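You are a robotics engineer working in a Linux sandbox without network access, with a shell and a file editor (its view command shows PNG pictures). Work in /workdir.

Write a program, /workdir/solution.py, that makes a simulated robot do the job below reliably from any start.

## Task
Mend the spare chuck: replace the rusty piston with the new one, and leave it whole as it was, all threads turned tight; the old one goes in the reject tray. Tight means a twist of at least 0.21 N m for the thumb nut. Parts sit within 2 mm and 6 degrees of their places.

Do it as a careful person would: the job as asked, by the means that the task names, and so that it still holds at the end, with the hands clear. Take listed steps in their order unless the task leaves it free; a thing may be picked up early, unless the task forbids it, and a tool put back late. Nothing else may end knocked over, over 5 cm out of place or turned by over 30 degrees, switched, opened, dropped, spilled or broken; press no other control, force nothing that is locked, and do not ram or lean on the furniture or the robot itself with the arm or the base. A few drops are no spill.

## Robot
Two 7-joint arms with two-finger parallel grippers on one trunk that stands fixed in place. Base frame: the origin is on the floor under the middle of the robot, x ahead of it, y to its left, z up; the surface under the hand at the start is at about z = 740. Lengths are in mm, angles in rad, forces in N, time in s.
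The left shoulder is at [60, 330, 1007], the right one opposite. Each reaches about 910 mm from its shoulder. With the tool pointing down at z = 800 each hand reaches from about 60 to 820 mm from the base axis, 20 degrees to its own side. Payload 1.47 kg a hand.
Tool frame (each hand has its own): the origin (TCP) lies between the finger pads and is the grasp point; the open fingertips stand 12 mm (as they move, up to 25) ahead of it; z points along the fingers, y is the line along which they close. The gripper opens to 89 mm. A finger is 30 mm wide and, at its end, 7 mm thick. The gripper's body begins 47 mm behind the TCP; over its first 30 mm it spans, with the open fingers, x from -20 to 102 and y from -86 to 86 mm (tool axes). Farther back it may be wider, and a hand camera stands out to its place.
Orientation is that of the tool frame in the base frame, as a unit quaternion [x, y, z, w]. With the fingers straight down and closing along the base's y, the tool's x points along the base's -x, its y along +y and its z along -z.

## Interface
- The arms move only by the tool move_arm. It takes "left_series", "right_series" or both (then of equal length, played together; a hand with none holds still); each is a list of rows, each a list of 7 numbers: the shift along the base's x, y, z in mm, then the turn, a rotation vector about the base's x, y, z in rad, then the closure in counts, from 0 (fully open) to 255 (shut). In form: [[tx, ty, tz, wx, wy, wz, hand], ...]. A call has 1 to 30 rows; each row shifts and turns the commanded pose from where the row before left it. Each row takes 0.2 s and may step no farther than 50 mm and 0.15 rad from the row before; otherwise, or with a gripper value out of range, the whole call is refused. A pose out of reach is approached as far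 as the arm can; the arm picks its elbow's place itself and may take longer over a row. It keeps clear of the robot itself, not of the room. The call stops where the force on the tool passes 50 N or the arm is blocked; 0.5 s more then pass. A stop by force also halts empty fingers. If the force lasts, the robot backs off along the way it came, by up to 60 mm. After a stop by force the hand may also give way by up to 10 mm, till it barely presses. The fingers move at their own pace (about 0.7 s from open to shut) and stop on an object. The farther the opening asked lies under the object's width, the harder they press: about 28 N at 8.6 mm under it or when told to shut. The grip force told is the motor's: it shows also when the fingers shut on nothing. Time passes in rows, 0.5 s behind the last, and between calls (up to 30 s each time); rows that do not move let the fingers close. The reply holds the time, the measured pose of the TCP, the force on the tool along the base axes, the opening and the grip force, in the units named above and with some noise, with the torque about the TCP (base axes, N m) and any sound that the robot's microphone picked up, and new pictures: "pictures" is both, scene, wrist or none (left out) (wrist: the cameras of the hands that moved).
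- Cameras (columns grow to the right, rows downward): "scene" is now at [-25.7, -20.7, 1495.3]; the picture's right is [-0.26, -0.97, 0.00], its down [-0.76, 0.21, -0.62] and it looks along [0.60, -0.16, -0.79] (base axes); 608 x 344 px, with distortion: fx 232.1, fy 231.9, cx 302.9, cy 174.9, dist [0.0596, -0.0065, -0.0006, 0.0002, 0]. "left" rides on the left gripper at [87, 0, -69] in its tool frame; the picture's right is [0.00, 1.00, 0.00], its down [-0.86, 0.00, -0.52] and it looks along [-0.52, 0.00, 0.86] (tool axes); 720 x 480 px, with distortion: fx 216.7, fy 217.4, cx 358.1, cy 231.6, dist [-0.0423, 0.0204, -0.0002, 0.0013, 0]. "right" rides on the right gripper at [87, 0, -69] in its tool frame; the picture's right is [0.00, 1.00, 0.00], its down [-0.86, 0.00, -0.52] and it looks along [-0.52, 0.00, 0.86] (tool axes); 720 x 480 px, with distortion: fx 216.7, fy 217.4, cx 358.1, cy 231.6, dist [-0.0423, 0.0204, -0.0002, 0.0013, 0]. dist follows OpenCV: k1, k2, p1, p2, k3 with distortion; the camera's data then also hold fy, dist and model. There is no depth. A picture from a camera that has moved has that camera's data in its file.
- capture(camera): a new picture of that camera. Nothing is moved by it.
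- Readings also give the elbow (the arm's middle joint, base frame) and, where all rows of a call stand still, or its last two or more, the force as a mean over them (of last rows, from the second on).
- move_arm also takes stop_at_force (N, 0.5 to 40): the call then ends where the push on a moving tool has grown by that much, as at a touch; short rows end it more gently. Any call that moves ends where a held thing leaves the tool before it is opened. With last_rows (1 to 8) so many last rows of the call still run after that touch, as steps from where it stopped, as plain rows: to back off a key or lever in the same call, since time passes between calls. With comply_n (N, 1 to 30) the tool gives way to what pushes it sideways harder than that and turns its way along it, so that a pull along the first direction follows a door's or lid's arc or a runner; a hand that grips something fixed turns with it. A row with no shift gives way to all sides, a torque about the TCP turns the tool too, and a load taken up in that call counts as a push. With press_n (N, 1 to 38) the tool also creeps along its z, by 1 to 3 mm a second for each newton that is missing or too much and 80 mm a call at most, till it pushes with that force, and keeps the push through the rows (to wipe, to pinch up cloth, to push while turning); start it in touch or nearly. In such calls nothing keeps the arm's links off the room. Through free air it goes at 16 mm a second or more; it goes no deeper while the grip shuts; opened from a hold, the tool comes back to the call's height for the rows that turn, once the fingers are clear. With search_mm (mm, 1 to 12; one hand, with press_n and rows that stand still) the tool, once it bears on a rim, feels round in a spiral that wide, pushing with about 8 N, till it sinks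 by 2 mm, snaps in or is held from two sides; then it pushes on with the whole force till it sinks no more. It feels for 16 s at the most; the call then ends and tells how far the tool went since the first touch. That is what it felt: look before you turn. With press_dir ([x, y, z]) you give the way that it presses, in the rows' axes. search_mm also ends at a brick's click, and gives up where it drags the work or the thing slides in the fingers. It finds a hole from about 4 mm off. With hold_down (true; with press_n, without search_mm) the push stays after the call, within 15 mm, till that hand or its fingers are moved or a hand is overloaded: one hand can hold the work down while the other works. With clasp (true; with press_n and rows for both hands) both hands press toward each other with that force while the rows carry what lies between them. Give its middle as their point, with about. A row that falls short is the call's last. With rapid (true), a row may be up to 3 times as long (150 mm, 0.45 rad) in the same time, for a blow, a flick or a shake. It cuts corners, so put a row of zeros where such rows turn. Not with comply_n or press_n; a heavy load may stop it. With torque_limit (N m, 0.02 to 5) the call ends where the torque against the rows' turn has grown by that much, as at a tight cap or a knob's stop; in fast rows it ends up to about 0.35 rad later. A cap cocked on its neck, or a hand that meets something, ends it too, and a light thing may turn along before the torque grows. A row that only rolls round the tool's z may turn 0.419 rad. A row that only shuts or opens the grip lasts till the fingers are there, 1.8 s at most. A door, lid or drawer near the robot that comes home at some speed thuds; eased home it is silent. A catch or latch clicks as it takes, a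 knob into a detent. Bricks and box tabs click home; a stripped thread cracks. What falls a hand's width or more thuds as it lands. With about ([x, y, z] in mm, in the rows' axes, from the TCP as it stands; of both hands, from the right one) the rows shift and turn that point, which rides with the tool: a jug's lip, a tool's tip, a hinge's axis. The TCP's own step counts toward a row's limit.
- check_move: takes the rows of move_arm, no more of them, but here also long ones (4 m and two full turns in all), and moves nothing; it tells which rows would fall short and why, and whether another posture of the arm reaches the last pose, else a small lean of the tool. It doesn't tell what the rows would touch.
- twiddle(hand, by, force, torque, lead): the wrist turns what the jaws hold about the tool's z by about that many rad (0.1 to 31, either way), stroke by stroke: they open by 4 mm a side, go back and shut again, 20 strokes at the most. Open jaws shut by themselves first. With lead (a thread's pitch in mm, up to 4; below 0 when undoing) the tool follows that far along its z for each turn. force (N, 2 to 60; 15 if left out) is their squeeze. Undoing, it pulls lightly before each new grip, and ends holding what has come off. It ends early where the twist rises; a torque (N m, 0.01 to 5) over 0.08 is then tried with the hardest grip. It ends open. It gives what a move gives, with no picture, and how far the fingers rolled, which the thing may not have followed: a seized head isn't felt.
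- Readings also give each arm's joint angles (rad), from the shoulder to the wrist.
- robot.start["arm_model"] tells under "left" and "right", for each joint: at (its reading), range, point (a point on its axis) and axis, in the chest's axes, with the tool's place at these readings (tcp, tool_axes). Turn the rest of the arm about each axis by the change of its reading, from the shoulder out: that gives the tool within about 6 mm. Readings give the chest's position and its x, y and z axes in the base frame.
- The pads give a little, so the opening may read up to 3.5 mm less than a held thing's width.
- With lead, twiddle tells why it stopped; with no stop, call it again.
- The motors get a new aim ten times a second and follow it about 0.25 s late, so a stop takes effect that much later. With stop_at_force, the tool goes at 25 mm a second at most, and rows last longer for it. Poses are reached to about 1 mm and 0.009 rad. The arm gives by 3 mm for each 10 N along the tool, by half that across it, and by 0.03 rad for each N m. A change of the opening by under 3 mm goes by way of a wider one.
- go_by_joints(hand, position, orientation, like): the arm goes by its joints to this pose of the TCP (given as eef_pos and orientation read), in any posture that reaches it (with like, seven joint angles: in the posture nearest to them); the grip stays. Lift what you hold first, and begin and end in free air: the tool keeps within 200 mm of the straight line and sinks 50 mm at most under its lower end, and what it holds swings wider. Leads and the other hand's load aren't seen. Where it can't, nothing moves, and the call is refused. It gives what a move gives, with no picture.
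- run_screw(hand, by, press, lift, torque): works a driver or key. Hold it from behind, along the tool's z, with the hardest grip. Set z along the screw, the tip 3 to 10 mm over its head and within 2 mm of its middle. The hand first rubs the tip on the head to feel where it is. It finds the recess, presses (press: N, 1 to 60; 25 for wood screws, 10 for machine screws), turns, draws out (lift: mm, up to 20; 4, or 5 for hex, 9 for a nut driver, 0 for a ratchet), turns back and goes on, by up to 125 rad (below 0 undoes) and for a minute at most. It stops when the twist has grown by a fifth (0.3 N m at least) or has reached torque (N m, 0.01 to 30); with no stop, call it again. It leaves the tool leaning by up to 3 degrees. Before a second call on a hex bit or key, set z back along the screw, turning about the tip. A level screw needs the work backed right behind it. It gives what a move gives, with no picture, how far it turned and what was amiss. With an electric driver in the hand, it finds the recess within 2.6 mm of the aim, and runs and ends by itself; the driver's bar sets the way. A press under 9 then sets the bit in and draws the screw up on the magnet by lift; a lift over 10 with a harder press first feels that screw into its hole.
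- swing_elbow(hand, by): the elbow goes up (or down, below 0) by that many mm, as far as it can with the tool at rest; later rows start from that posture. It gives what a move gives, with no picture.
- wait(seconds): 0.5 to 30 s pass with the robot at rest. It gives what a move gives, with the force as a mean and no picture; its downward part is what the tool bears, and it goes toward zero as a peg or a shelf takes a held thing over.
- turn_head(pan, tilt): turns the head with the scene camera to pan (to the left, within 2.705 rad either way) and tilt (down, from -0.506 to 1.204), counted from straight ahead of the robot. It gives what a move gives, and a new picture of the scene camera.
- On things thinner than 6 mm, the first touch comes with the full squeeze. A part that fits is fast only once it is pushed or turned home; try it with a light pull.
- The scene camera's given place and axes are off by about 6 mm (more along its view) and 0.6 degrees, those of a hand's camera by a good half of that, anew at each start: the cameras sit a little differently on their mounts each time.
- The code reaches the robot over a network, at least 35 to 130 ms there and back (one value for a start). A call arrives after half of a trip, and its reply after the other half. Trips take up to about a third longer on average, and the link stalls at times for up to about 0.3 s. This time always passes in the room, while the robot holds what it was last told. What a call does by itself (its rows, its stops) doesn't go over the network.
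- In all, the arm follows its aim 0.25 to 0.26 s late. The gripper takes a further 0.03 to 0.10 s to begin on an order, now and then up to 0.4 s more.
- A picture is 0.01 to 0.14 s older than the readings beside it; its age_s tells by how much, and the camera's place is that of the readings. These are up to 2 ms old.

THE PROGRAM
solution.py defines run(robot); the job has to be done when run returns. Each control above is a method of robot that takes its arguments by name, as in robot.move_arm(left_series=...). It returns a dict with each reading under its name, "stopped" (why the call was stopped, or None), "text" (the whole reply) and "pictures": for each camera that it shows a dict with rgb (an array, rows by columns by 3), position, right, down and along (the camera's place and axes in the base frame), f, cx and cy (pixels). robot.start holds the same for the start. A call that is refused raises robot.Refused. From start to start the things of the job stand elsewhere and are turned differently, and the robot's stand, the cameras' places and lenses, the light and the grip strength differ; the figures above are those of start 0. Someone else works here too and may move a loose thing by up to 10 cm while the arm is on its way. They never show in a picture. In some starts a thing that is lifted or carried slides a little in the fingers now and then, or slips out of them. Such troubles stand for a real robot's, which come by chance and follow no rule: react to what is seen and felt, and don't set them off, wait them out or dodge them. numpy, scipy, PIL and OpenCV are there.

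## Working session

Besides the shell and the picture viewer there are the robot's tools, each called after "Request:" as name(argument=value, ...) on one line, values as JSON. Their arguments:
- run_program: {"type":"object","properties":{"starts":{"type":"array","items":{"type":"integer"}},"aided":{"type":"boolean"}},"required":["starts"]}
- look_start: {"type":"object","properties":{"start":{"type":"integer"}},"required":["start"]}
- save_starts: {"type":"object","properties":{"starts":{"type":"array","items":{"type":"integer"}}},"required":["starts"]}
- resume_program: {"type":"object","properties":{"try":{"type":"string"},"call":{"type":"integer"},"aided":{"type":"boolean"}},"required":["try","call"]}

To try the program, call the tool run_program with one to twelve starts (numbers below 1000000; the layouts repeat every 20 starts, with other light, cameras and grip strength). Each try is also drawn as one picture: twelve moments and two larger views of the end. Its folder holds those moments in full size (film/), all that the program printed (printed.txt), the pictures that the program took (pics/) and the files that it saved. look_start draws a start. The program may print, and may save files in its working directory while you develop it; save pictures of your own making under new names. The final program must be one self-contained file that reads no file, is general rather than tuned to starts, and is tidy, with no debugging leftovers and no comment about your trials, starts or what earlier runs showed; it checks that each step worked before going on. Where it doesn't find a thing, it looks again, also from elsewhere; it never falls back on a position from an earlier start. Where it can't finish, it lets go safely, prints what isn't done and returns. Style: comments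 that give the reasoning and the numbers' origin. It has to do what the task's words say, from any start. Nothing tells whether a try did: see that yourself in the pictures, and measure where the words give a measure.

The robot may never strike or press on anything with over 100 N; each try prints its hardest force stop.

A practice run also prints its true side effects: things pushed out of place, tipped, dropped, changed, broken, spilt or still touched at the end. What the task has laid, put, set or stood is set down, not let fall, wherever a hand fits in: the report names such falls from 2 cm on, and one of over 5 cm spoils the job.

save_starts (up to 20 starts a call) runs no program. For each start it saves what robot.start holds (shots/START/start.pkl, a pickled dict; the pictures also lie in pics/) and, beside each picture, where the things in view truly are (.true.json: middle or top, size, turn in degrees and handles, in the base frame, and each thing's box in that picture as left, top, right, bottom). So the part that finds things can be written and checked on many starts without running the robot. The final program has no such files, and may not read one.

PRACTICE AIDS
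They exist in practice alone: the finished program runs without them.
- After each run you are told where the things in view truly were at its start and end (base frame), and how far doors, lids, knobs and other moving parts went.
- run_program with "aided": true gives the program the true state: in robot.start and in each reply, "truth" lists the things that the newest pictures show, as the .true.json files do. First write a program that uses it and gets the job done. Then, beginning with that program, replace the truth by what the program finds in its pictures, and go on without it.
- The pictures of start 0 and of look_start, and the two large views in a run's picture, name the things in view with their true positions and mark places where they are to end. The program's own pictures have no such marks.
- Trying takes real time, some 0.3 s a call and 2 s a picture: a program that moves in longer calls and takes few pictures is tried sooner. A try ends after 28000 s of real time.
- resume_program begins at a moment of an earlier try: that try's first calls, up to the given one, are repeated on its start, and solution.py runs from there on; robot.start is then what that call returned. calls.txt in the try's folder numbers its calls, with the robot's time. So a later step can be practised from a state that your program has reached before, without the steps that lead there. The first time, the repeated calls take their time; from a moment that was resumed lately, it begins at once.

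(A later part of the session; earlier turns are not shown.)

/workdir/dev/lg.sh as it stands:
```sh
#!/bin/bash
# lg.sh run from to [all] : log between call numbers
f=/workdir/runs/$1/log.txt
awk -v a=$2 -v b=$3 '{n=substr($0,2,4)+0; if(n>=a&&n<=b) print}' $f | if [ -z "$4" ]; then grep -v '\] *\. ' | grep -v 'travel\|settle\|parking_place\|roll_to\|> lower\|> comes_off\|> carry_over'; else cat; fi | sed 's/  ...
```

```bash
cd /workdir && for s in 22 25 31 32 33; do echo "== $s"; grep -h 'FORCED\|SETBACK' runs/018_start$s/log.txt | grep -v slipped | sed 's/  */ /g' | cut -c1-80 | head -9 | tr '\n' ';'; echo; done; for s in 22:9 25:5 32:2 33:2; do echo == $s; grep 'FIT.*pic.*,pic.*,pic' runs/018_start${s%:*}/log.txt | grep -v 'err \[.*[0-9][0-9]\.[0-9 ].*[0-9][0-9]\.' | tail -${s#*:} | sed 's/  */ /g' | cut -c1-210; done; n=$(grep -m1 'did not get' runs/018_start31/log.txt | cut -c2-5); W=230 dev/lg.sh 018_start31 $((n-6)) $((n+5)) all
```

```text
== 22
[ 265 647.4] SETBACK the cover is nowhere to be seen;
== 25
[ 117 236.7] FORCED DROP thumb nut row 2 [-60.6 -0.1 73.6];[ 175 323.2] FORCED DROP cover row 1 [-0.42 -0.94 85.15];[ 242 425.7] FORCED DROP rusty piston row 1 [ 1.05 -0.28 80.05];[ 272 484.1] FORCED DROP rusty piston row 5 [-1. 1.98 81.83];[ 304 542.8] SETBACK the rusty piston needs another grip;[ 306 542.8] FORCED DROP rusty piston row 13 [107.14 54.02 78.23];[ 329 594.4] SETBACK no hand can get at the rusty piston;[ 349 664.5] SETBACK no hand can get at the rusty piston;[ 380 760.7] SETBACK the fingers did not close on the rusty piston;
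== 31
[ 118 247.7] FORCED DROP thumb nut row 3 [-66.4 34.05 70.42];[ 149 294.9] FORCED DROP cover row 15 [ 60.79 199.49 55. ];[ 241 457.8] SETBACK the rusty piston needs another grip;[ 249 470.9] SETBACK the rusty piston could not be set down quite upright;[ 311 584.0] FORCED DROP new piston row 13 [106.31 33.7 75. ];[ 341 629.3] FORCED DROP new piston row 12 [-0.09 0.03 75. ];[ 445 880.6] SETBACK the hand did not get where it was sent;[ 448 883.6] SETBACK the hand did not get where it was sent;[ 451 886.4] SETBACK the hand did not get where it was sent;
== 32
[ 243 437.2] FORCED DROP cover row 13 [ 5.24 54.48 85. ];[ 260 468.8] SETBACK no hand can get at the cover;[ 274 508.0] SETBACK no hand can get at the cover;[ 288 546.9] SETBACK no hand can get at the cover;
== 33
[ 221 403.5] FORCED DROP spring pack row 0 [ 0.05 -0.33 68.17];[ 275 480.5] FORCED DROP cover row 16 [ 0. -0. 85.];[ 319 576.8] SETBACK the cover does not go home;[ 319 576.8] FORCED DROP cover row 16 [-170.61 189.38 62.31];[ 361 651.9] FORCED DROP cover row 19 [-22.72 31.39 85.6 ];[ 397 734.3] FORCED DROP cover row 11 [-4.37 10.51 84.41];[ 414 766.0] SETBACK no hand can get at the cover;[ 428 807.9] SETBACK no hand can get at the cover;[ 442 850.2] SETBACK no hand can get at the cover;
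== 22:9
[ 18 39.1] FIT17 TRAY 1 [pic4,pic5,pic6] 1 score 0.69 (533.9,-149.7,740.0 tilt 0.0 yaw 90.0) moved [2.84 3.57 0. ] | reject tr err [-1.1 0.3 0.3] tilt 0
[ 18 39.1] FIT18 PISTON 1 [pic4,pic5,pic6] 8 score 0.62 (358.9,139.9,740.0 tilt 0.0 yaw 0.0) moved [-1.06 -0.13 -0. ] | new pisto err [-0.1 0.9 -0.8] tilt 0
[ 80 173.8] FIT26 NUT 1 [pic17,pic18,pic19] 18 score 0.64 (433.5,123.7,731.9 tilt 0.9 yaw 0.0) moved [ 1.02 -1.31 -8.14] | thumb nut err [ 0.4 0.7 -7.6] tilt 180
[ 80 173.8] FIT27 NUT 1 [pic17,pic18,pic19] 1 score 0.31 (434.1,123.2,740.0 tilt 0.0 yaw 0.0) moved [ 0.59 -0.46 0. ] | thumb nut err [1.1 0.2 0.6] tilt 180
[ 86 185.0] FIT28 NUT 1 [pic20,pic21,pic22] 18 score 0.04 (443.9,88.1,747.5 tilt 53.4 yaw -179.9) moved [4.94 7.46 7.46] | thumb nut err [ 3.2 -33.9 4.2] tilt 180
[ 116 251.9] FIT32 NUT 1 [pic35,pic36,pic37] 18 score 0.61 (432.7,123.7,759.0 tilt 177.2 yaw -180.0) moved [ 0.24 1.21 18.99] | thumb nut err [0.2 0.6 0.4] tilt 180
[ 116 251.9] FIT33 NUT 1 [pic35,pic36,pic37] 1 score 0.60 (433.2,123.5,759.1 tilt 180.0 yaw 0.0) moved [0.48 0.17 0. ] | thumb nut err [0.2 0.5 0.6] tilt 180
[ 229 512.1] FIT51 COVER 1 [pic62,pic63,pic64] 1 score 0.08 (564.6,153.6,779.7 tilt 3.3 yaw 2.0) moved [ 4.56 1.09 -0.26] | rusty pis err [ 4.1 53.1 7. ] tilt 0
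[ 247 579.8] FIT55 COVER 1 [pic71,pic72,pic73] 1 score 0.12 (570.7,46.6,798.9 tilt 3.3 yaw 0.6) moved [ 0.67 -3.42 0.88] | chuck cov err [ -2.1 -54. 6.2] tilt 29
== 25:5
[ 349 664.5] FIT75 PISTON 1 [pic75,pic76,pic77] 97 score 0.49 (550.1,86.1,763.7 tilt 109.1 yaw -80.4) moved [-3.6 -3.05 20.57] | rusty pis err [1.5 0. 1.1] tilt 114
[ 363 709.0] FIT76 PISTON 1 [pic81,pic82,pic83] 17 score 0.22 (547.8,81.0,765.0 tilt 94.3 yaw 0.6) moved [10.33 0.98 3.99] | rusty pis err [-4.3 4.5 8.2] tilt 114
[ 363 709.0] FIT77 PISTON 1 [pic81,pic82,pic83] 97 score 0.33 (551.4,82.2,768.8 tilt 115.0 yaw 7.5) moved [-3.53 -1.15 -3.89] | rusty pis err [ 2.3 -0.1 4. ] tilt 114
[ 394 786.4] FIT81 PISTON 1 [pic91,pic92,pic93] 17 score 0.22 (544.9,87.8,765.4 tilt 97.7 yaw 44.4) moved [7.35 7.75 4.43] | rusty pis err [-0.8 -4.2 7.3] tilt 114
[ 394 786.4] FIT82 PISTON 1 [pic91,pic92,pic93] 97 score 0.52 (549.0,85.5,764.7 tilt 116.9 yaw 38.5) moved [ 0.92 4.45 -1.35] | rusty pis err [ 1.6 -0. -0.8] tilt 114
== 32:2
[ 274 508.0] FIT79 COVER 1 [pic49,pic50,pic51] 1 score 0.67 (531.8,9.7,750.1 tilt 9.6 yaw 94.0) moved [ 2.25 0.69 -8.04] | chuck cov err [-0.6 0.7 0.2] tilt 10
[ 288 546.9] FIT80 COVER 1 [pic55,pic56,pic57] 1 score 0.69 (531.7,9.7,750.1 tilt 9.7 yaw 94.0) moved [ 2.23 0.76 -7.99] | chuck cov err [-0.6 0.7 0.2] tilt 10
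== 33:2
[ 428 807.9] FIT111 COVER 1 [pic95,pic96,pic97] 1 score 0.52 (563.2,40.2,754.5 tilt 4.6 yaw 112.6) moved [-0.04 -0.77 -4.57] | chuck cov err [ 0. 1.1 12.8] tilt 175
[ 442 850.2] FIT112 COVER 1 [pic101,pic102,pic103] 1 score 0.55 (563.4,40.6,754.5 tilt 4.8 yaw 112.5) moved [ 0.24 -0.99 -4.56] | chuck cov err [ 0.2 1.5 12.8] tilt 175
[ 439 867.4] . l 10 [ 0.75 -0.54 0.8 -0. -0.01 2.2 ] -> [618.7, -50.2, 860.6] F [1.4, -0.4, -0.8] M [-0.02, 0.0, 0.01] op 88.5 0.0 J7 0.049 [0.5 0.8 0.1] 
[ 440 868.3] . l 2 [0. 0. 0. 0. 0. 0.] {'pictures': 'wrist'} -> [618.7, -50.1, 860.6] F [-0.18, 0.02, 0.05] M [-0.03, 0.02, 0.0] op 88.5 0.2 J7 0.049 [0.5 0.8 0.1] 
[ 440 868.3] > travel (618.8,-49.9,860.0 tilt 180.0 yaw 91.8)
[ 441 871.0] . l 10 [ 0.05 0.16 -0.6 -0. -0.01 2.2 ] -> [619.2, -49.2, 859.9] F [-0.4, -0.3, -0.1] M [-0.01, 0.01, -0.01] op 88.5 0.2 J7 2.103 [ 0.7 0.9 -0.3] 
[ 442 871.9] . l 2 [0. 0. 0. 0. 0. 0.] {'pictures': 'wrist'} -> [619.2, -49.2, 860.0] F [-0.08, -0.11, 0.15] M [-0.01, 0.02, 0.05] op 88.5 0.0 J7 2.101 [ 0.7 0.9 -0.3] 
[ 442 871.9] < sightings new piston [pic125,pic126,pic127] = [(947.5,-397.5,740.0 tilt 0.0 yaw 0.0),(710.0,442.5,740.0 tilt 0.0 yaw 0.0),(817.5,-157.5,740.0 tilt 0.0 yaw 0.0),..5] 
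[ 442 871.9] FIT116 PISTON 1 [pic125,pic126,pic127] 17 score 0.21 (672.1,-94.1,765.6 tilt 91.0 yaw -178.9) moved [-12.87 0.88 25.65] | rusty pis err [110.4 106.8 -1.8] tilt 0
[ 442 871.9] < recognise new piston [pic125,pic126,pic127] (685.0,-95.0,740.0 tilt 0.0 yaw 0.0) = False cpu 1.7
[ 442 871.9] > travel (200.0,-302.5,860.0 tilt 180.0 yaw 48.5)
[ 443 877.5] . l 16 [-419.2 -253.3 0. -0.01 0. -0.75] -> [200.3, -302.5, 860.0] F [-0.2, -0.1, 0.5] M [-0.01, -0.01, 0.01] op 88.5 0.1 J7 2.19 [ 1.4 0.7 -0. ] 
[ 444 878.4] . l 2 [0. 0. 0. 0. 0. 0.] {'pictures': 'wrist'} -> [200.4, -302.4, 859.7] F [0.05, -0.06, 0.14] M [0.03, 0.0, 0.0] op 88.5 0.0 J7 2.19 [ 1.4 0.7 -0. ] 
[ 444 878.4] > travel (200.0,-302.5,860.0 tilt 180.0 yaw -77.5)
[ 445 880.6] . l 10 [-0.4 -0.1 0.3 0. -0. -2.21] -> [201.1, -302.4, 859.7] F [0.4, 0.2, 0.6] M [-0.05, 0.01, -0.02] op 88.5 0.0 J7 0.522 [1.2 0.7 0.3] 
[ 445 880.6] SETBACK the hand did not get where it was sent
[ 445 880.6] > recover 
[ 446 881.4] . l 1 [0. 0. 0. 0. 0. 0.] -> [200.9, -302.8, 859.9] F [-0.07, 0.15, 0.01] M [-0.01, 0.03, -0.01] op 88.5 0.1 J7 0.524 [1.2 0.7 0.3] 
[ 447 882.2] . l 1 [0. 0. 0. 0. 0. 0.] -> [200.9, -302.7, 859.9] F [0.26, 0.15, -0.33] M [0.04, 0.02, 0.03] op 88.5 0.1 J7 0.524 [1.2 0.7 0.3] 
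[ 447 882.2] > search new piston
[ 447 882.2] > travel (538.6,180.0,980.0 tilt 180.0 yaw -157.8)
[ 448 883.6] . l 27 [337.73 482.66 120.1 0.01 0. -1.81] -> [200.9, -302.7, 859.9] F [-0.8, 0.2, -0.1] M [-0.01, -0.03, -0.01] op 88.5 0.0 J7 0.524 [1.2 0.7 0.3] 
[ 448 883.6] SETBACK the hand did not get where it was sent
[ 448 883.6] > recover 
[ 449 884.3] . l 1 [0. 0. 0. 0. 0. 0.] -> [200.9, -302.7, 859.9] F [0.41, -0.02, 0.06] M [0.01, -0.01, 0.0] op 88.5 0.0 J7 0.524 [1.2 0.7 0.3] 
[ 450 885.1] . l 1 [0. 0. 0. 0. 0. 0.] -> [200.9, -302.7, 859.9] F [-0.04, -0.13, 0.3] M [0.02, 0.04, -0.03] op 88.5 0.1 J7 0.524 [1.2 0.7 0.3] 
[ 450 885.1] > search new piston
[ 450 885.1] > travel (538.6,180.0,980.0 tilt 180.0 yaw -157.8)
```

```bash
cd /workdir && ls && wc -l dev/src/*.py && cat dev/src/00_head.py dev/src/10_geometry.py dev/src/15_hand.py dev/src/18_things.py
```

```text
__pycache__
dev
pics
runs
shots
solution.py
start0
tab.py
   11 dev/src/00_head.py
  176 dev/src/10_geometry.py
   32 dev/src/15_hand.py
   65 dev/src/18_things.py
  201 dev/src/20_picture.py
  223 dev/src/30_bench.py
  151 dev/src/40_arm.py
   71 dev/src/50_grasp.py
  438 dev/src/60_mechanic.py
   25 dev/src/70_run.py
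 1393 total
"""Mends the pallet chuck: the rusty piston goes to the reject tray and the new one takes its place.

The service sheet gives the build: body, piston, disc spring pack, cover, two thumb nuts. The chuck
is taken apart in the reverse order, with the parts parked on bare table, and built up again.

Things are found by their colour and then measured by fitting their shapes to the edges in the hand
camera's pictures. Each part is looked at just before it is gripped, again in the hand, and once more
after it is let go; every contact is made by touch. A step that went wrong is tried again from what
is seen then. Lengths are in mm, angles in rad, forces in N and twists in N m.
"""

from collections import namedtuple
from contextlib import suppress
from functools import cached_property, partial
from itertools import chain, cycle, dropwhile, product

import cv2
import numpy as np
from scipy.optimize import least_squares
from scipy.spatial.transform import Rotation


class Setback(Exception):
    """Something went otherwise than meant; another attempt may put it right."""


# ---------------------------------------------------------------------------
# Poses (4 x 4 matrices, mm)
# ---------------------------------------------------------------------------

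UP = np.array([0.0, 0.0, 1.0])
inv = np.linalg.inv
norm = np.linalg.norm


def pose(shift=(0, 0, 0), turn=(0, 0, 0)):
    """The pose with this origin and this rotation vector."""
    matrix = np.eye(4)
    matrix[:3, :3] = cv2.Rodrigues(np.array(turn, float))[0]
    matrix[:3, 3] = shift
    return matrix


def spin(angle):
    return pose(turn=(0, 0, angle))


def raised(matrix, height):
    return pose((0, 0, height)) @ matrix


def carried(matrix, points):
    return np.asarray(points, float) @ matrix[:3, :3].T + matrix[:3, 3]


def turn_between(a, b):
    """The rotation vector, in base axes, that turns pose a into pose b."""
    return Rotation.from_matrix(b[:3, :3] @ a[:3, :3].T).as_rotvec()


def tilt_of(matrix):
    return np.arccos(np.clip(matrix[2, 2], -1, 1))


def yaw_of(matrix):
    return np.arctan2(matrix[1, 0], matrix[0, 0])


def wrapped(angle):
    return (angle + np.pi) % (2 * np.pi) - np.pi


# ---------------------------------------------------------------------------
# Shapes: one description serves for seeing a thing and for keeping off it
# ---------------------------------------------------------------------------

class Round(namedtuple("Round", "r z0 z1 x y", defaults=(0, 0))):
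    """An upright cylinder."""

    def beside(self, points):
        return np.hypot(points[..., 0] - self.x, points[..., 1] - self.y) - self.r

    def outline(self, pitch):
        a = np.linspace(0, 2 * np.pi, max(12, int(2 * np.pi * self.r / pitch)), endpoint=False)
        return (np.c_[self.x + self.r * np.cos(a), self.y + self.r * np.sin(a)],
                np.c_[-np.sin(a), np.cos(a)])

    def uprights(self, eye):
        """Where the lines of sight graze the side."""
        dx, dy = eye[0] - self.x, eye[1] - self.y
        if np.hypot(dx, dy) <= self.r:
            return []
        a = np.arctan2(dy, dx) + np.arccos(self.r / np.hypot(dx, dy)) * np.array([-1, 1])
        return np.c_[self.x + self.r * np.cos(a), self.y + self.r * np.sin(a)]


class Block(namedtuple("Block", "hx hy z0 z1 x y", defaults=(0, 0))):
    """An upright box, given by its half widths."""

    def beside(self, points):
        dx = abs(points[..., 0] - self.x) - self.hx
        dy = abs(points[..., 1] - self.y) - self.hy
        return np.hypot(np.maximum(dx, 0), np.maximum(dy, 0)) + np.minimum(np.maximum(dx, dy), 0)

    def outline(self, pitch):
        corners = self.uprights(None)
        points, ways = [], []
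        for a, b in zip(corners, np.roll(corners, -1, 0)):
            n = max(2, int(norm(b - a) / pitch))
            points.append(a + np.outer((np.arange(n) + 0.5) / n, b - a))
            ways.append(np.tile((b - a) / norm(b - a), (n, 1)))
        return np.vstack(points), np.vstack(ways)

    def uprights(self, eye):
        return np.array([(1, 1), (-1, 1), (-1, -1), (1, -1)]) * (self.hx, self.hy) + (self.x, self.y)


class Shape:
    """Solids less holes; the origin is the middle of the underside. Edges get a point every pitch mm."""

    def __init__(self, solids, holes=(), pitch=2.0):
        self.solids, self.holes, self.pitch = list(solids), list(holes), pitch
        points, ways = [], []
        for piece in self.solids + self.holes:
            xy, way = piece.outline(pitch)
            for z in (piece.z0, piece.z1):
                points.append(np.c_[xy, np.full(len(xy), z)])
                ways.append(np.c_[way, np.zeros(len(xy))])
        self.rims, self.rim_ways = np.vstack(points), np.vstack(ways)
        self.radius, self.height = norm(self.rims[:, :2], axis=1).max(), self.rims[:, 2].max()
        self.is_round = all(isinstance(s, Round) for s in self.solids)

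    def distance(self, points):
        """Signed distance of points (in the shape's frame) from its surface."""
        def to(piece):
            side = piece.beside(points)
            over = np.maximum(piece.z0 - points[..., 2], points[..., 2] - piece.z1)
            return np.hypot(np.maximum(side, 0), np.maximum(over, 0)) + np.minimum(np.maximum(side, over), 0)
        distance = np.min([to(s) for s in self.solids], axis=0)
        for hole in self.holes:
            distance = np.maximum(distance, -to(hole._replace(z0=hole.z0 - 0.5, z1=hole.z1 + 0.5)))
        return distance

    def lines(self, eye):
        """Points on all edges and outlines, and the directions in which these run there."""
        points, ways = [self.rims], [self.rim_ways]
        for solid in self.solids:
            z = np.arange(solid.z0 + self.pitch / 2, solid.z1, self.pitch)
            for xy in solid.uprights(eye):
                points.append(np.c_[np.tile(xy, (len(z), 1)), z])
                ways.append(np.tile(UP, (len(z), 1)))
        return np.vstack(points), np.vstack(ways)

    def edges(self, eye):
        """Those of the lines that can be seen from the eye."""
        points, ways = self.lines(eye)
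        seen = ~self.hides(points, eye)
        return points[seen], ways[seen]

    def hides(self, points, eye):
        sight = (eye - points) / norm(eye - points, axis=1)[:, None]
        steps = np.geomspace(0.6, 90, 22)[:, None, None]
        return (self.distance(points + steps * sight) < -0.12).any(axis=0)


class Assembly(Shape):
    """Several shapes, each at its pose."""

    def __init__(self, members):
        self.members = list(members)
        self.rims = np.vstack([carried(at, shape.rims) for shape, at in self.members])

    def distance(self, points):
        return np.min([shape.distance(carried(inv(at), points)) for shape, at in self.members], axis=0)

    def lines(self, eye):
        lines = [(at, *shape.lines(carried(inv(at), eye))) for shape, at in self.members]
        return (np.vstack([carried(at, points) for at, points, _ in lines]),
                np.vstack([ways @ at[:3, :3].T for at, _, ways in lines]))


def gap(shape, at, others):
    """The room between a shape at this pose and an assembly; below 0 they overlap."""
    return min(others.distance(carried(at, shape.rims)).min(),
               shape.distance(carried(inv(at), others.rims)).min())


# ---------------------------------------------------------------------------
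# The hand
# ---------------------------------------------------------------------------

DOWN = pose(turn=(0, np.pi, 0))
CAMERA_ON_TOOL = pose((87, 0, -69), (0, -np.arcsin(0.518), 0)) @ spin(np.pi / 2)
FULLY_OPEN = 88.8
# The gripper's body as the robot's description gives it, then a generous guess at the wrist.
HAND_BODY = [Block(61, 86, -77, -47, 41), Block(75, 86, -160, -77, 35), Round(65, -300, -160)]


def tip_length(opening):
    """How far the fingertips stand ahead of the TCP (measured by touch on a flat surface)."""
    return np.interp(opening, [0, 16, 30, 40, 54, 68, FULLY_OPEN], [24.5, 25.5, 24.9, 24.2, 22.2, 19.2, 12.4])


def fingers(opening):
    """Pad, back, knuckle and link of both fingers in the tool frame, sized from the hand camera's view."""
    tip, half = tip_length(opening), opening / 2
    return [Block(hx, (outer - inner) / 2, z0, z1, 0, side * (inner + outer) / 2)
            for side in (-1, 1)
            for hx, inner, outer, z0, z1 in [(15, half, half + 7.5, tip - 45, tip),
                                             (13, half + 4, half + 14, tip - 50, tip - 18),
                                             (16, half + 4, half + 27, tip - 66, tip - 40),
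                                             (19, half + 10, max(half + 42, 72), tip - 95, tip - 58)]]


def hand_shape(*openings):
    """The space that the hand takes up at any of these openings."""
    return Shape(HAND_BODY + [block for opening in openings for block in fingers(opening)], pitch=7)


# ---------------------------------------------------------------------------
# The things. Sizes are measured in close pictures, as the edges show there.
# ---------------------------------------------------------------------------

TABLE = 740.0
# The table from above, in cells, about as far as the arms reach.
CELL = 2.5
MAP = np.dstack(np.mgrid[200:950:CELL, -560:560:CELL])

# Tints are (lighter, redder, bluer) than the table, on a log scale. The table's own stay within this:
TABLE_SCATTER = (0.25, 0.07, 0.05)
# Least and greatest tint of each material, set well outside what its pixels show.
RED = (-9, 0.6, -9), (9, 9, 9)
YELLOW = (-9, -9, -9), (9, 0.6, -0.3)
BLUE = (-9, -9, 0.28), (9, 0.4, 9)
RUST = (-9, 0.24, -0.3), (0.3, 0.7, 0.08)
STEEL = (-9, -0.1, -0.02), (9, 0.35, 0.25)
BLACK = (-9, -0.1, 0.03), (0.05, 0.35, 0.25)

BODY = Shape([Block(100, 45, 0, 9.5), Block(80, 35, 9.5, 40), Round(4, 40, 58, -60), Round(4, 40, 58, 60)],
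             [Round(22.9, 20, 40)], pitch=3)
TRAY = Shape([Block(74.5, 54.5, 3.5, 24.5)], [Block(71.5, 51.5, 5, 24.5)], pitch=5)
PISTON = Shape([Round(19.5, 0, 2.5), Round(22.2, 2.5, 11.6), Round(6.6, 11.6, 46.5)])
SPRING = Shape([Round(16.6, 0, 22)], [Round(7.2, 0, 22)])
COVER = Shape([Block(80, 27, 0, 9.8), Round(23.6, 9.8, 22.6)],
              [Round(9, 0, 22.6), Round(4.6, 0, 9.8, -60), Round(4.6, 0, 9.8, 60)], pitch=3)
NUT = Shape([Round(8.4, 0, 8.2), Round(14.4, 8.2, 19.1)], [Round(4.1, 0, 19.1)])

TRAY_FLOOR = 4
MIDDLE = 11  # all the parts have their centre of mass about this far over their underside
THREAD_PITCH, THREAD_LENGTH = 1.25, 7.5  # the studs are M8 and stand this far out of the cover


class Thing:
    """rests are the tilts at which it can lie on a flat surface. While it is lost, pose is where it last was."""

    def __init__(self, name, shape, tint, rests=(0,)):
        self.name, self.shape, self.tint, self.rests = name, shape, tint, rests
        self.pose, self.lost = None, True

    def is_at(self, at):
        self.pose, self.lost = at, False

    def coloured(self, picture):
        """The pixels that have this thing's colour."""
        return ((picture.tints > self.tint[0]) & (picture.tints < self.tint[1])).all(axis=2) & ~picture.bare


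class Part(Thing):
    """A part of the chuck. It is gripped along its y, at grip_height, where it has this width.

    In the body's frame, seat is its place and entry the height at which it first meets a hole, stem or stud.
    """

    def __init__(self, name, shape, tint, rests, width, grip_height, seat, entry):
        super().__init__(name, shape, tint, rests)
        self.width, self.grip_height, self.seat, self.entry = width, grip_height, pose(seat), entry
        # 7 mm a side lets the fingers pass down over it.
        self.loose_opening = width + 14
        self.hand = hand_shape(width, self.loose_opening + 4)
        # A slight lean of the tool adds 70 mm of reach, but a nut has to be turned about the tool's own axis.
        self.most_lean = 0.03 if shape is NUT else 0.33
        self.blocked_ways = []
```

```bash
cd /workdir && cat dev/src/20_picture.py dev/src/30_bench.py
```

```text
# ---------------------------------------------------------------------------
# Pictures and the fitting of shapes to them
# ---------------------------------------------------------------------------

Match = namedtuple("Match", "points found across offset sure length")
# Share of a shape's edges that the picture bears out: about 0.5 to 0.8 where the thing is, under 0.3 elsewhere.
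GOOD_FIT = 0.38


def map_points(height):
    return np.dstack([MAP, np.full(MAP.shape[:2], TABLE + height)])


class Picture:
    """A picture with its lens and the camera's pose; a hand's picture also knows what the hand hides."""

    def __init__(self, data, mount=np.eye(4), opening=None):
        self.focal = np.array([data["f"], data.get("fy", data["f"])], float)
        self.centre = np.array([data["cx"], data["cy"]], float)
        self.dist = np.array(data.get("dist", np.zeros(5)), float)
        self.given = pose(data["position"])
        self.given[:3, :3] = np.array([data["right"], data["down"], data["along"]], float).T
        # On a log scale an edge is as strong in the shade as in the light.
        self.log = np.log(cv2.GaussianBlur(np.asarray(data["rgb"], np.float32), (0, 0), 0.7) + 25)
        self.opening = opening
        self.set_mount(mount)

    def set_mount(self, mount):
        """mount is the camera's true pose in the frame of its given one."""
        self.camera = self.given @ mount
        hidden = np.zeros(self.log.shape[:2], bool)
        if self.opening is not None:
            tool = self.given @ inv(CAMERA_ON_TOOL)
            hidden = self.covered_by(fingers(self.opening), tool)
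            # The gripper's body fills the picture's foot.
            hidden[int(self.project(carried(tool, (45, 0, -50)))[1]):] = True
        self.clear = cv2.erode(np.uint8(~hidden), np.ones((5, 5), np.uint8), borderValue=0)

    def pixels(self, points):
        """Pixels of points given in the camera's frame."""
        xy = np.clip(points[..., :2] / np.maximum(points[..., 2:], 1.0), -2.5, 2.5)
        x, y = xy[..., 0], xy[..., 1]
        k1, k2, p1, p2, k3 = self.dist
        r = x * x + y * y
        grow = 1 + r * (k1 + r * (k2 + r * k3))
        bent = np.stack([x * grow + 2 * p1 * x * y + p2 * (r + 2 * x * x),
                         y * grow + p1 * (r + 2 * y * y) + 2 * p2 * x * y], -1)
        return bent * self.focal + self.centre

    def project(self, points):
        return self.pixels(carried(inv(self.camera), points))

    def covered_by(self, solids, at):
        mask = np.zeros(self.log.shape[:2], np.uint8)
        for solid in solids:
            rims = self.project(carried(at, Shape([solid]).rims))
            cv2.fillConvexPoly(mask, cv2.convexHull(np.int32(rims.round())), 1)
        return mask > 0

    def shows(self, pixels):
        return sampled(self.clear, pixels, cv2.INTER_NEAREST) > 0

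    @cached_property
    def tints(self):
        """How much lighter, redder and bluer than the table each pixel is; so light and colour cast drop out."""
        tints = self.log @ np.float32([[1 / 3, 1, 0], [1 / 3, -1, -1], [1 / 3, 0, 1]])
        rows, columns = self.clear.shape
        v, u = np.float32(np.mgrid[-1:1:rows * 1j, -1:1:columns * 1j])
        terms = np.dstack([np.ones_like(u), u, v, u * u, u * v, v * v])
        # Most of what lies before the robot is table, which is greener than all that stands on it.
        table = self.project(map_points(0)[::3, ::3])
        column, row = np.int32(table[self.shows(table)]).T
        basis, seen = terms[row, column], tints[row, column]
        smooth = np.zeros((6, 3))
        smooth[0] = np.median(seen[seen[:, 1] <= np.median(seen[:, 1])], axis=0)
        for allowed in (1.2, 1.2, 0.9, 0.6, 0.6):
            weight = 1 / (1 + (norm((seen - basis @ smooth) / TABLE_SCATTER, axis=1) / allowed) ** 4)
            stiffness = np.diag([0, 1, 1, 1, 1, 1]) * len(seen) / 1000
            smooth = np.linalg.solve(basis.T * weight @ basis + stiffness, basis.T * weight @ seen)
        return tints - terms @ np.float32(smooth)

    @cached_property
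    def bare(self):
        return norm(self.tints / TABLE_SCATTER, axis=2) < 1

    def match_edges(self, shape, to_camera, reach, behind):
        """Looks across each visible edge of the shape, within reach pixels, for an edge of the picture."""
        points, ways = shape.edges(inv(to_camera)[:3, 3])
        at = self.pixels(carried(to_camera, points))
        along = self.pixels(carried(to_camera, points + ways)) - at
        length = norm(along, axis=1)
        keep = self.shows(at) & (length > 0.05)
        if behind is not None:
            keep &= ~behind.hides(carried(self.camera @ to_camera, points), self.camera[:3, 3])
        if keep.sum() < max(12, len(keep) / 8):
            return None
        points, at, along, length = points[keep], at[keep], along[keep] / length[keep, None], length[keep]
        across = along[:, ::-1] * (1, -1)
        offsets = np.arange(-reach - 1.5, reach + 1.6, 0.5)
        lines = at[:, None] + offsets[:, None] * across[:, None]
        left, middle, right = (sampled(self.log, lines + k * along[:, None]) for k in (-1, 0, 1))
        profile = (left + middle + right) / 3
        # Only the part of a change that runs across the edge counts, so that crossing edges don't.
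        step = norm(profile[:, 4:] - profile[:, :-4], axis=2)
        step = np.maximum(step - norm(right - left, axis=2)[:, 2:-2], 0) * self.shows(lines[:, 2:-2])
        offsets = offsets[3:-3]
        before, here, after = step[:, :-2], step[:, 1:-1], step[:, 2:]
        merit = np.sqrt(np.minimum(here, 0.5)) * (here >= before) * (here > after) * np.exp(-(offsets / reach) ** 2)
        best = np.arange(len(at)), merit.argmax(axis=1)
        bend = np.minimum(before[best] - 2 * here[best] + after[best], -1e-6)
        offset = offsets[best[1]] + np.clip(0.25 * (before[best] - after[best]) / bend, -0.25, 0.25)
        # Grain makes steps of up to 0.03; from 0.12 on an edge is beyond doubt.
        sure = np.clip((here[best] - 0.03) / 0.09, 0, 1) * (merit[best] > 0)
        return Match(points, at + offset[:, None] * across, across, offset, sure, length / length.mean())


def sampled(image, pixels, how=cv2.INTER_LINEAR):
    grid = np.float32(pixels if pixels.ndim == 3 else pixels[None])
    return cv2.remap(image, grid, None, how).reshape(pixels.shape[:-1] + image.shape[2:])


def fit_edges(shape, pictures, to_camera, start, spread, reach, behind=None):
    """Finds the numbers x for which the shape, put at to_camera(x, picture), lies on the pictures' edges.

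    spread tells how far each number is likely to be from its start (0 holds it), and reach how many
    pixels off the edges may be at first. Gives x and the share of the edges that the pictures bear out.
    """
    start, spread = np.array(start, float), np.maximum(spread, 1e-6)
    x = start.copy()
    for within in [r for r in (18, 13, 9, 7, 5, 3, 2, 1.5) if r <= reach] + [None]:
        matches = [(p, p.match_edges(shape, to_camera(x, p), within or 1.5, behind)) for p in pictures]
        matches = [(p, m) for p, m in matches if m is not None]
        if not matches:
            return x, 0.0
        whole = Match(*map(np.concatenate, zip(*(m for _, m in matches))))
        if within is None:
            return x, float(np.average(whole.sure * np.exp(-whole.offset ** 2), weights=whole.length))

        def misses(numbers):
            at = np.vstack([p.pixels(carried(to_camera(numbers, p), m.points)) for p, m in matches])
            return ((at - whole.found) * whole.across).sum(axis=1)
        miss = misses(x)
        slopes = np.stack([(misses(x + d) - miss) * 100 for d in np.diag(spread) / 100], 1)
        move = np.zeros(len(x))
        for _ in range(4):
            # Edges that stay far off belong to something else and lose their weight.
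            weight = whole.sure * whole.length / (1 + ((miss + slopes @ move) / (0.3 * within)) ** 2) ** 2
            move = -np.linalg.solve(slopes.T * weight @ slopes + np.eye(len(x)),
                                    slopes.T @ (weight * miss) + (x - start) / spread)
        x = x + move * spread


Fit = namedtuple("Fit", "score pose")


def fit_pose(shape, pictures, guesses, shift, turn, reach=7, behind=None):
    """The best fit from any of the guessed poses; shift and turn are the spreads along the shape's own axes."""
    fits = []
    for guess in guesses:
        x, score = fit_edges(shape, pictures, lambda x, p: inv(p.camera) @ guess @ pose(x[:3], x[3:]),
                             np.zeros(6), np.r_[shift, turn], reach, behind)
        fits.append(Fit(score, guess @ pose(x[:3], x[3:])))
    return max(fits, key=lambda fit: fit.score)


def nearby(guess):
    """Guesses round a rough one, so that one of them starts on the right ones of several parallel edges."""
    return [pose((x, y, 0)) @ guess for x, y in product((-8, 0, 8), repeat=2)]


def calibrate(shape, pictures, guess):
    """From pictures taken round a thing on the table: how the camera truly sits, and the thing's fit.

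    The mount is off by several mm, and the parts have only about half a mm of play. As the wrist turns,
    the mount's error turns with it while the thing stays, which tells the two apart. The fit's score
    is that of the picture that agrees least.
    """
    x, spread = np.zeros(9), np.array([4, 4, 4, 0.007, 0.007, 0.007, 8, 8, 0.05])
    points = shape.rims[::25]

    def standing(x):
        return pose((x[6], x[7], 0)) @ guess @ spin(x[8])

    def to_camera(x, picture):
        return inv(picture.given @ pose(x[:3], x[3:6])) @ standing(x)

    def misses(x, seen):
        return np.concatenate([x / spread] + [(p.pixels(carried(to_camera(x, p), points)) - pixels).ravel()
                                              for p, pixels in seen])
    # Each picture is first fitted by itself. One that catches the wrong edges sits out the first round.
    for _ in range(2):
        fits = [fit_pose(shape, [p], nearby(standing(x)), (5, 5, 5), (0.01, 0.01, 0.03), reach=9) for p in pictures]
        seen = [(p, p.project(carried(fit.pose, points))) for p, fit in zip(pictures, fits)
                if fit.score >= 0.75 * max(other.score for other in fits)]
        x = least_squares(misses, x, x_scale=spread, loss="soft_l1", args=(seen,)).x
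        x = fit_edges(shape, pictures, to_camera, x, spread, reach=3)[0]
        for picture in pictures:
            picture.set_mount(pose(x[:3], x[3:6]))
    scores = [fit_pose(shape, [p], [standing(x)], (0.1, 0.1, 0.1), (0, 0, 0), reach=1.5).score for p in pictures]
    return pose(x[:3], x[3:6]), Fit(min(scores), standing(x))

# ---------------------------------------------------------------------------
# The bench: what is known to be where
# ---------------------------------------------------------------------------

AROUND = np.arange(8) * np.pi / 4


def on_map(values, points):
    return sampled(np.float32(values), (points[:, :2] - MAP[0, 0])[:, ::-1] / CELL)


def from_above(pictures, masks, height):
    """For each cell at this height over the table: the share of the pictures that show their mask there."""
    votes, voters = np.zeros((2, *MAP.shape[:2]), np.float32)
    for picture, mask in zip(pictures, masks):
        pixels = picture.project(map_points(height))
        shown = picture.shows(pixels)
        votes += shown * sampled(np.float32(mask), pixels)
        voters += shown
    return votes / np.maximum(voters, 1)


def likely_places(shape, pictures, masks, height):
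    """Poses on the table where the masks, at this height, fill the shape's outline; the best first.

    Pictures from different places agree only at a thing's true height, and the outline must be filled
    without spilling over. That tells the parts from their drawings on the service sheet.
    """
    cells = int((shape.radius + 16) / CELL)
    around = np.dstack(np.mgrid[-cells:cells + 1, -cells:cells + 1]) * CELL
    votes = from_above(pictures, masks, height)
    yaws = [0] if shape.is_round else np.arange(0, np.pi, np.pi / 36)
    scores = []
    for yaw in yaws:
        beside = np.min([solid.beside(around @ spin(yaw)[:2, :2]) for solid in shape.solids], axis=0)
        inside, ring = beside < 0, abs(beside - 11) < 5
        scores.append(cv2.filter2D(votes, -1, np.float32(inside / inside.sum() - ring / ring.sum())))
    score, best_yaw = np.max(scores, axis=0), np.argmax(scores, axis=0)
    places = []
    while score.max() > 0.25 and len(places) < 8:
        cell = np.unravel_index(score.argmax(), score.shape)
        places.append(pose((*MAP[cell], TABLE)) @ spin(yaws[best_yaw[cell]]))
        score[norm(MAP - MAP[cell], axis=2) < shape.radius + 20] = 0
    return places


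def resting(shape, at, turn):
    """The pose at this place on a level surface, tipped by this turn about the shape's own axes."""
    tipped = pose((0, 0, MIDDLE), turn) @ pose((0, 0, -MIDDLE))
    return at @ raised(tipped, -carried(tipped, shape.rims)[:, 2].min())


class Bench:
    def __init__(self):
        self.body = Thing("chuck", BODY, STEEL)
        self.tray = Thing("reject tray", TRAY, YELLOW)
        # A piston can lie on its rim or on rim and stem; a nut on collar and head, on its rim or on its head.
        self.rusty, self.new = (Part(name, PISTON, tint, (0, np.pi / 2, 1.98), 14, 35, (0, 0, 20), 40)
                                for name, tint in [("rusty piston", RUST), ("new piston", STEEL)])
        self.spring = Part("spring pack", SPRING, BLUE, (0, np.pi / 2), 33, 16, (0, 0, 32), 67)
        self.cover = Part("cover", COVER, RED, (0,), 54, 7, (0, 0, 40), 67)
        self.nuts = [Part("thumb nut", NUT, BLACK, (0, 0.9, np.pi / 2, np.pi), 30, 13, (x, 0, 50), 58)
                     for x in (-60, 60)]
        self.build = [self.new, self.spring, self.cover, *self.nuts]
        self.parts = [self.rusty, *self.build]
        self.bare = np.ones(MAP.shape[:2], bool)
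        self.clutter_height = np.zeros(MAP.shape[:2])

    def place_whole_chuck(self, at):
        self.body.is_at(at)
        for part in self.parts:
            if part is not self.new:
                part.is_at(at @ part.seat)

    def off_seat(self, part):
        """How far the part is beside its seat, and how far above it."""
        offset = (inv(self.body.pose @ part.seat) @ part.pose)[:3, 3]
        return norm(offset[:2]), offset[2]

    def is_seated(self, part):
        """As near as the pictures can tell; there the bore, stem or studs hold it to less than 1 mm."""
        return not part.lost and norm(self.off_seat(part)) < 3 and tilt_of(part.pose) < np.radians(6)

    def is_on_stud(self, part):
        """Standing beside the stud, a nut would be 12 mm off it or more."""
        beside, above = self.off_seat(part)
        return part in self.nuts and beside < 8 and above < 10 and tilt_of(part.pose) < 0.15

    def is_on_chuck(self, part):
        middle = carried(inv(self.body.pose) @ part.pose, (0, 0, MIDDLE))
        return BODY.solids[0].beside(middle) < 25 and middle[2] > 26

    def is_in_tray(self, part):
        middle = carried(inv(self.tray.pose) @ part.pose, (0, 0, MIDDLE))
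        return TRAY.holes[0].beside(middle) < -15 and middle[2] < TRAY.height

    def chuck(self, but=None):
        """The chuck as far as it is built, in the body's frame."""
        return Assembly([(BODY, np.eye(4))] + [(part.shape, part.seat) for part in self.parts
                                               if part is not but and self.is_seated(part)])

    def known(self, but=None):
        return [thing for thing in (self.body, self.tray, *self.parts) if not thing.lost and thing is not but]

    def others(self, but=None):
        return Assembly((thing.shape, thing.pose) for thing in self.known(but))

    def map_clutter(self, pictures):
        """Notes where the table is bare, and how high the unknown things on it may stand."""
        self.bare = from_above(pictures, [picture.bare for picture in pictures], 0) > 0.3
        near_known = self.others().distance(map_points(0)) < 20
        seen = from_above(pictures, [picture.clear for picture in pictures], 0) > 0
        unknown = np.uint8(seen & ~self.bare & ~near_known)
        large = cv2.morphologyEx(unknown, cv2.MORPH_OPEN, np.ones((int(60 / CELL),) * 2, np.uint8))
        # What is large is taken to be like the service sheet, which leans away from the robot, 265 mm up over 130.
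        for row in range(1, len(large)):
            self.clutter_height[row] = (self.clutter_height[row - 1] + CELL * 265 / 130) * large[row]
        self.clutter_height = np.minimum(self.clutter_height, 265)

    def has_room(self, shape, at, others, room):
        """Whether a shape at this pose keeps that far from the table, the clutter and the other things."""
        rims = carried(at, shape.rims)
        return (rims[:, 2] - TABLE - on_map(self.clutter_height, rims)).min() > room and gap(shape, at, others) > room

    def parking_place(self, part):
        """The nearest place before the chuck where the part stands on bare table with room for the fingers."""
        middle = self.body.pose[:2, 3]
        front = middle * (1 - 120 / norm(middle))
        level = spin(yaw_of(part.pose))
        free = cv2.distanceTransform(np.uint8(self.bare), cv2.DIST_L2, 3) * CELL
        cells, others = MAP[::4, ::4][free[::4, ::4] > 30], self.others(part)
        for xy in cells[np.argsort(norm(cells - front, axis=1) + 0.7 * norm(cells - part.pose[:2, 3], axis=1))]:
            at = pose((*xy, TABLE)) @ level
            # An opened finger and its knuckle need 34 mm beside the part.
            if on_map(free, carried(at, part.shape.rims)).min() > 15 and gap(part.shape, at, others) > 38:
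                return at
        raise Setback(f"there is no bare table for the {part.name}")

    def sightings(self, thing, pictures):
        """Where the pictures show the thing's colour with nothing known there to account for it."""
        masks = []
        for picture in pictures:
            explained = np.zeros_like(picture.bare)
            for other in sorted(self.known(thing), key=lambda t: t.pose[2, 3]):
                covered = cv2.dilate(np.uint8(picture.covered_by(other.shape.solids, other.pose)), None, iterations=2)
                explained = np.where(covered, other.coloured(picture), explained)
            masks.append(thing.coloured(picture) & ~explained)
        # It may lie on the table or on top of the chuck.
        ground = np.zeros(MAP.shape[:2])
        for other in {self.body, self.cover} & set(self.known(thing)):
            cells = carried(inv(other.pose), map_points(0))
            for solid in other.shape.solids:
                ground = np.maximum(ground, (solid.beside(cells) < 3) * (other.pose[2, 3] - TABLE + solid.z1))
        return [at for at in likely_places(thing.shape, pictures, masks, ground + MIDDLE)
                if on_map(self.clutter_height, at[None, :, 3]) < 60]

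    def let_down(self, shape, at, ground):
        """Lowers a shape from over the chuck. Its place is good to about 4 mm, so less overlap means nothing."""
        height = 70
        while height > -3.5 and (room := gap(shape, raised(at, height), ground) + 3.5) > 0:
            height -= max(room, 1)
        return raised(at, max(height + 3.5, 0))

    def ways_to_lie(self, thing, place):
        """The poses in which the thing may rest at this place: on whatever is there, or part way into its seat."""
        others = self.others(thing)
        for tilt in thing.rests:
            for yaw in AROUND if 0 < tilt < np.pi else [0]:
                yield self.let_down(thing.shape, resting(thing.shape, place @ spin(yaw), (0, tilt, 0)), others)
        if thing in self.parts and norm((self.body.pose @ thing.seat - place)[:2, 3]) < 25:
            for height in np.arange(0, thing.entry - thing.seat[2, 3] + 1, 4):
                yield raised(self.body.pose @ thing.seat, height)

    def ways_to_lean(self, thing, place):
        """Poses at all kinds of tilts, for a thing that is propped up or caught on something."""
        ground = Assembly([(BODY, self.body.pose)])
        for tilt, yaw in product((0.2, 0.5, 0.9, 1.3), AROUND):
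            turn = tilt * np.array([np.cos(yaw), np.sin(yaw), 0])
            at = self.let_down(thing.shape, resting(thing.shape, place, turn), ground)
            yield from (raised(at, height) for height in (0, 10, 20))

    def find_chuck(self, pictures):
        """By the red of its cover, 50 mm over the table; good to about 10 mm before the camera is calibrated."""
        for place in likely_places(COVER, pictures, [self.cover.coloured(picture) for picture in pictures], 50):
            self.place_whole_chuck(place)
            if any(fit_pose(self.chuck(), [p], nearby(place), (5, 5, 5), (0, 0, 0.03)).score > GOOD_FIT for p in pictures):
                return
        raise Setback("the chuck is not in sight")

    def refit(self, thing, pictures, guesses, reach=7):
        """What stands level can only have slid or turned."""
        level = np.sin(tilt_of(guesses[0])) < 0.01
        return fit_pose(thing.shape, pictures, guesses, (3, 3, 0 if level else 3),
                        (0, 0, 0 if thing.shape.is_round else 0.03), reach, self.others(thing))

    def measure(self, thing, pictures, guesses, reach=7):
        """Tells whether the thing is near one of the guessed poses, and notes just where."""
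        thing.lost = True
        if guesses:
            fit = self.refit(thing, pictures, guesses, reach)
            if fit.score > GOOD_FIT:
                thing.is_at(fit.pose)
        return not thing.lost

    def recognise(self, thing, pictures, place):
        """Like measure, for a thing that may lie any way up near this place."""
        place = next((at for at in self.sightings(thing, pictures) if norm((at - place)[:2, 3]) < 40), place)
        others, turn = self.others(thing), (0.15, 0.15, 0 if thing.shape.is_round else 0.1)
        fit = fit_pose(thing.shape, pictures, self.ways_to_lie(thing, place), (4, 4, 4), turn, 9, others)
        if fit.score < 0.5 and gap(thing.shape, place, others) < 15:
            fit = fit_pose(thing.shape, pictures, [fit.pose, *self.ways_to_lean(thing, place)], (8, 8, 8), turn, 18, others)
        for rest in (0, np.pi):
            if abs(tilt_of(fit.pose) - rest) * thing.shape.radius < 1.5:
                # Level on the table, it has a height that is known better than the pictures tell it.
                level = resting(thing.shape, pose((*fit.pose[:2, 3], TABLE)) @ spin(yaw_of(fit.pose)), (0, rest, 0))
                height = fit.pose[2, 3] - level[2, 3]
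                fit = self.refit(thing, pictures, [raised(level, height) if height > 2.5 else level])
        twins = [other.pose for other in self.known(thing) if other.shape is thing.shape]
        if fit.score > GOOD_FIT and all(norm((twin - fit.pose)[:3, 3]) > 15 for twin in twins):
            thing.is_at(fit.pose)
        return not thing.lost
```

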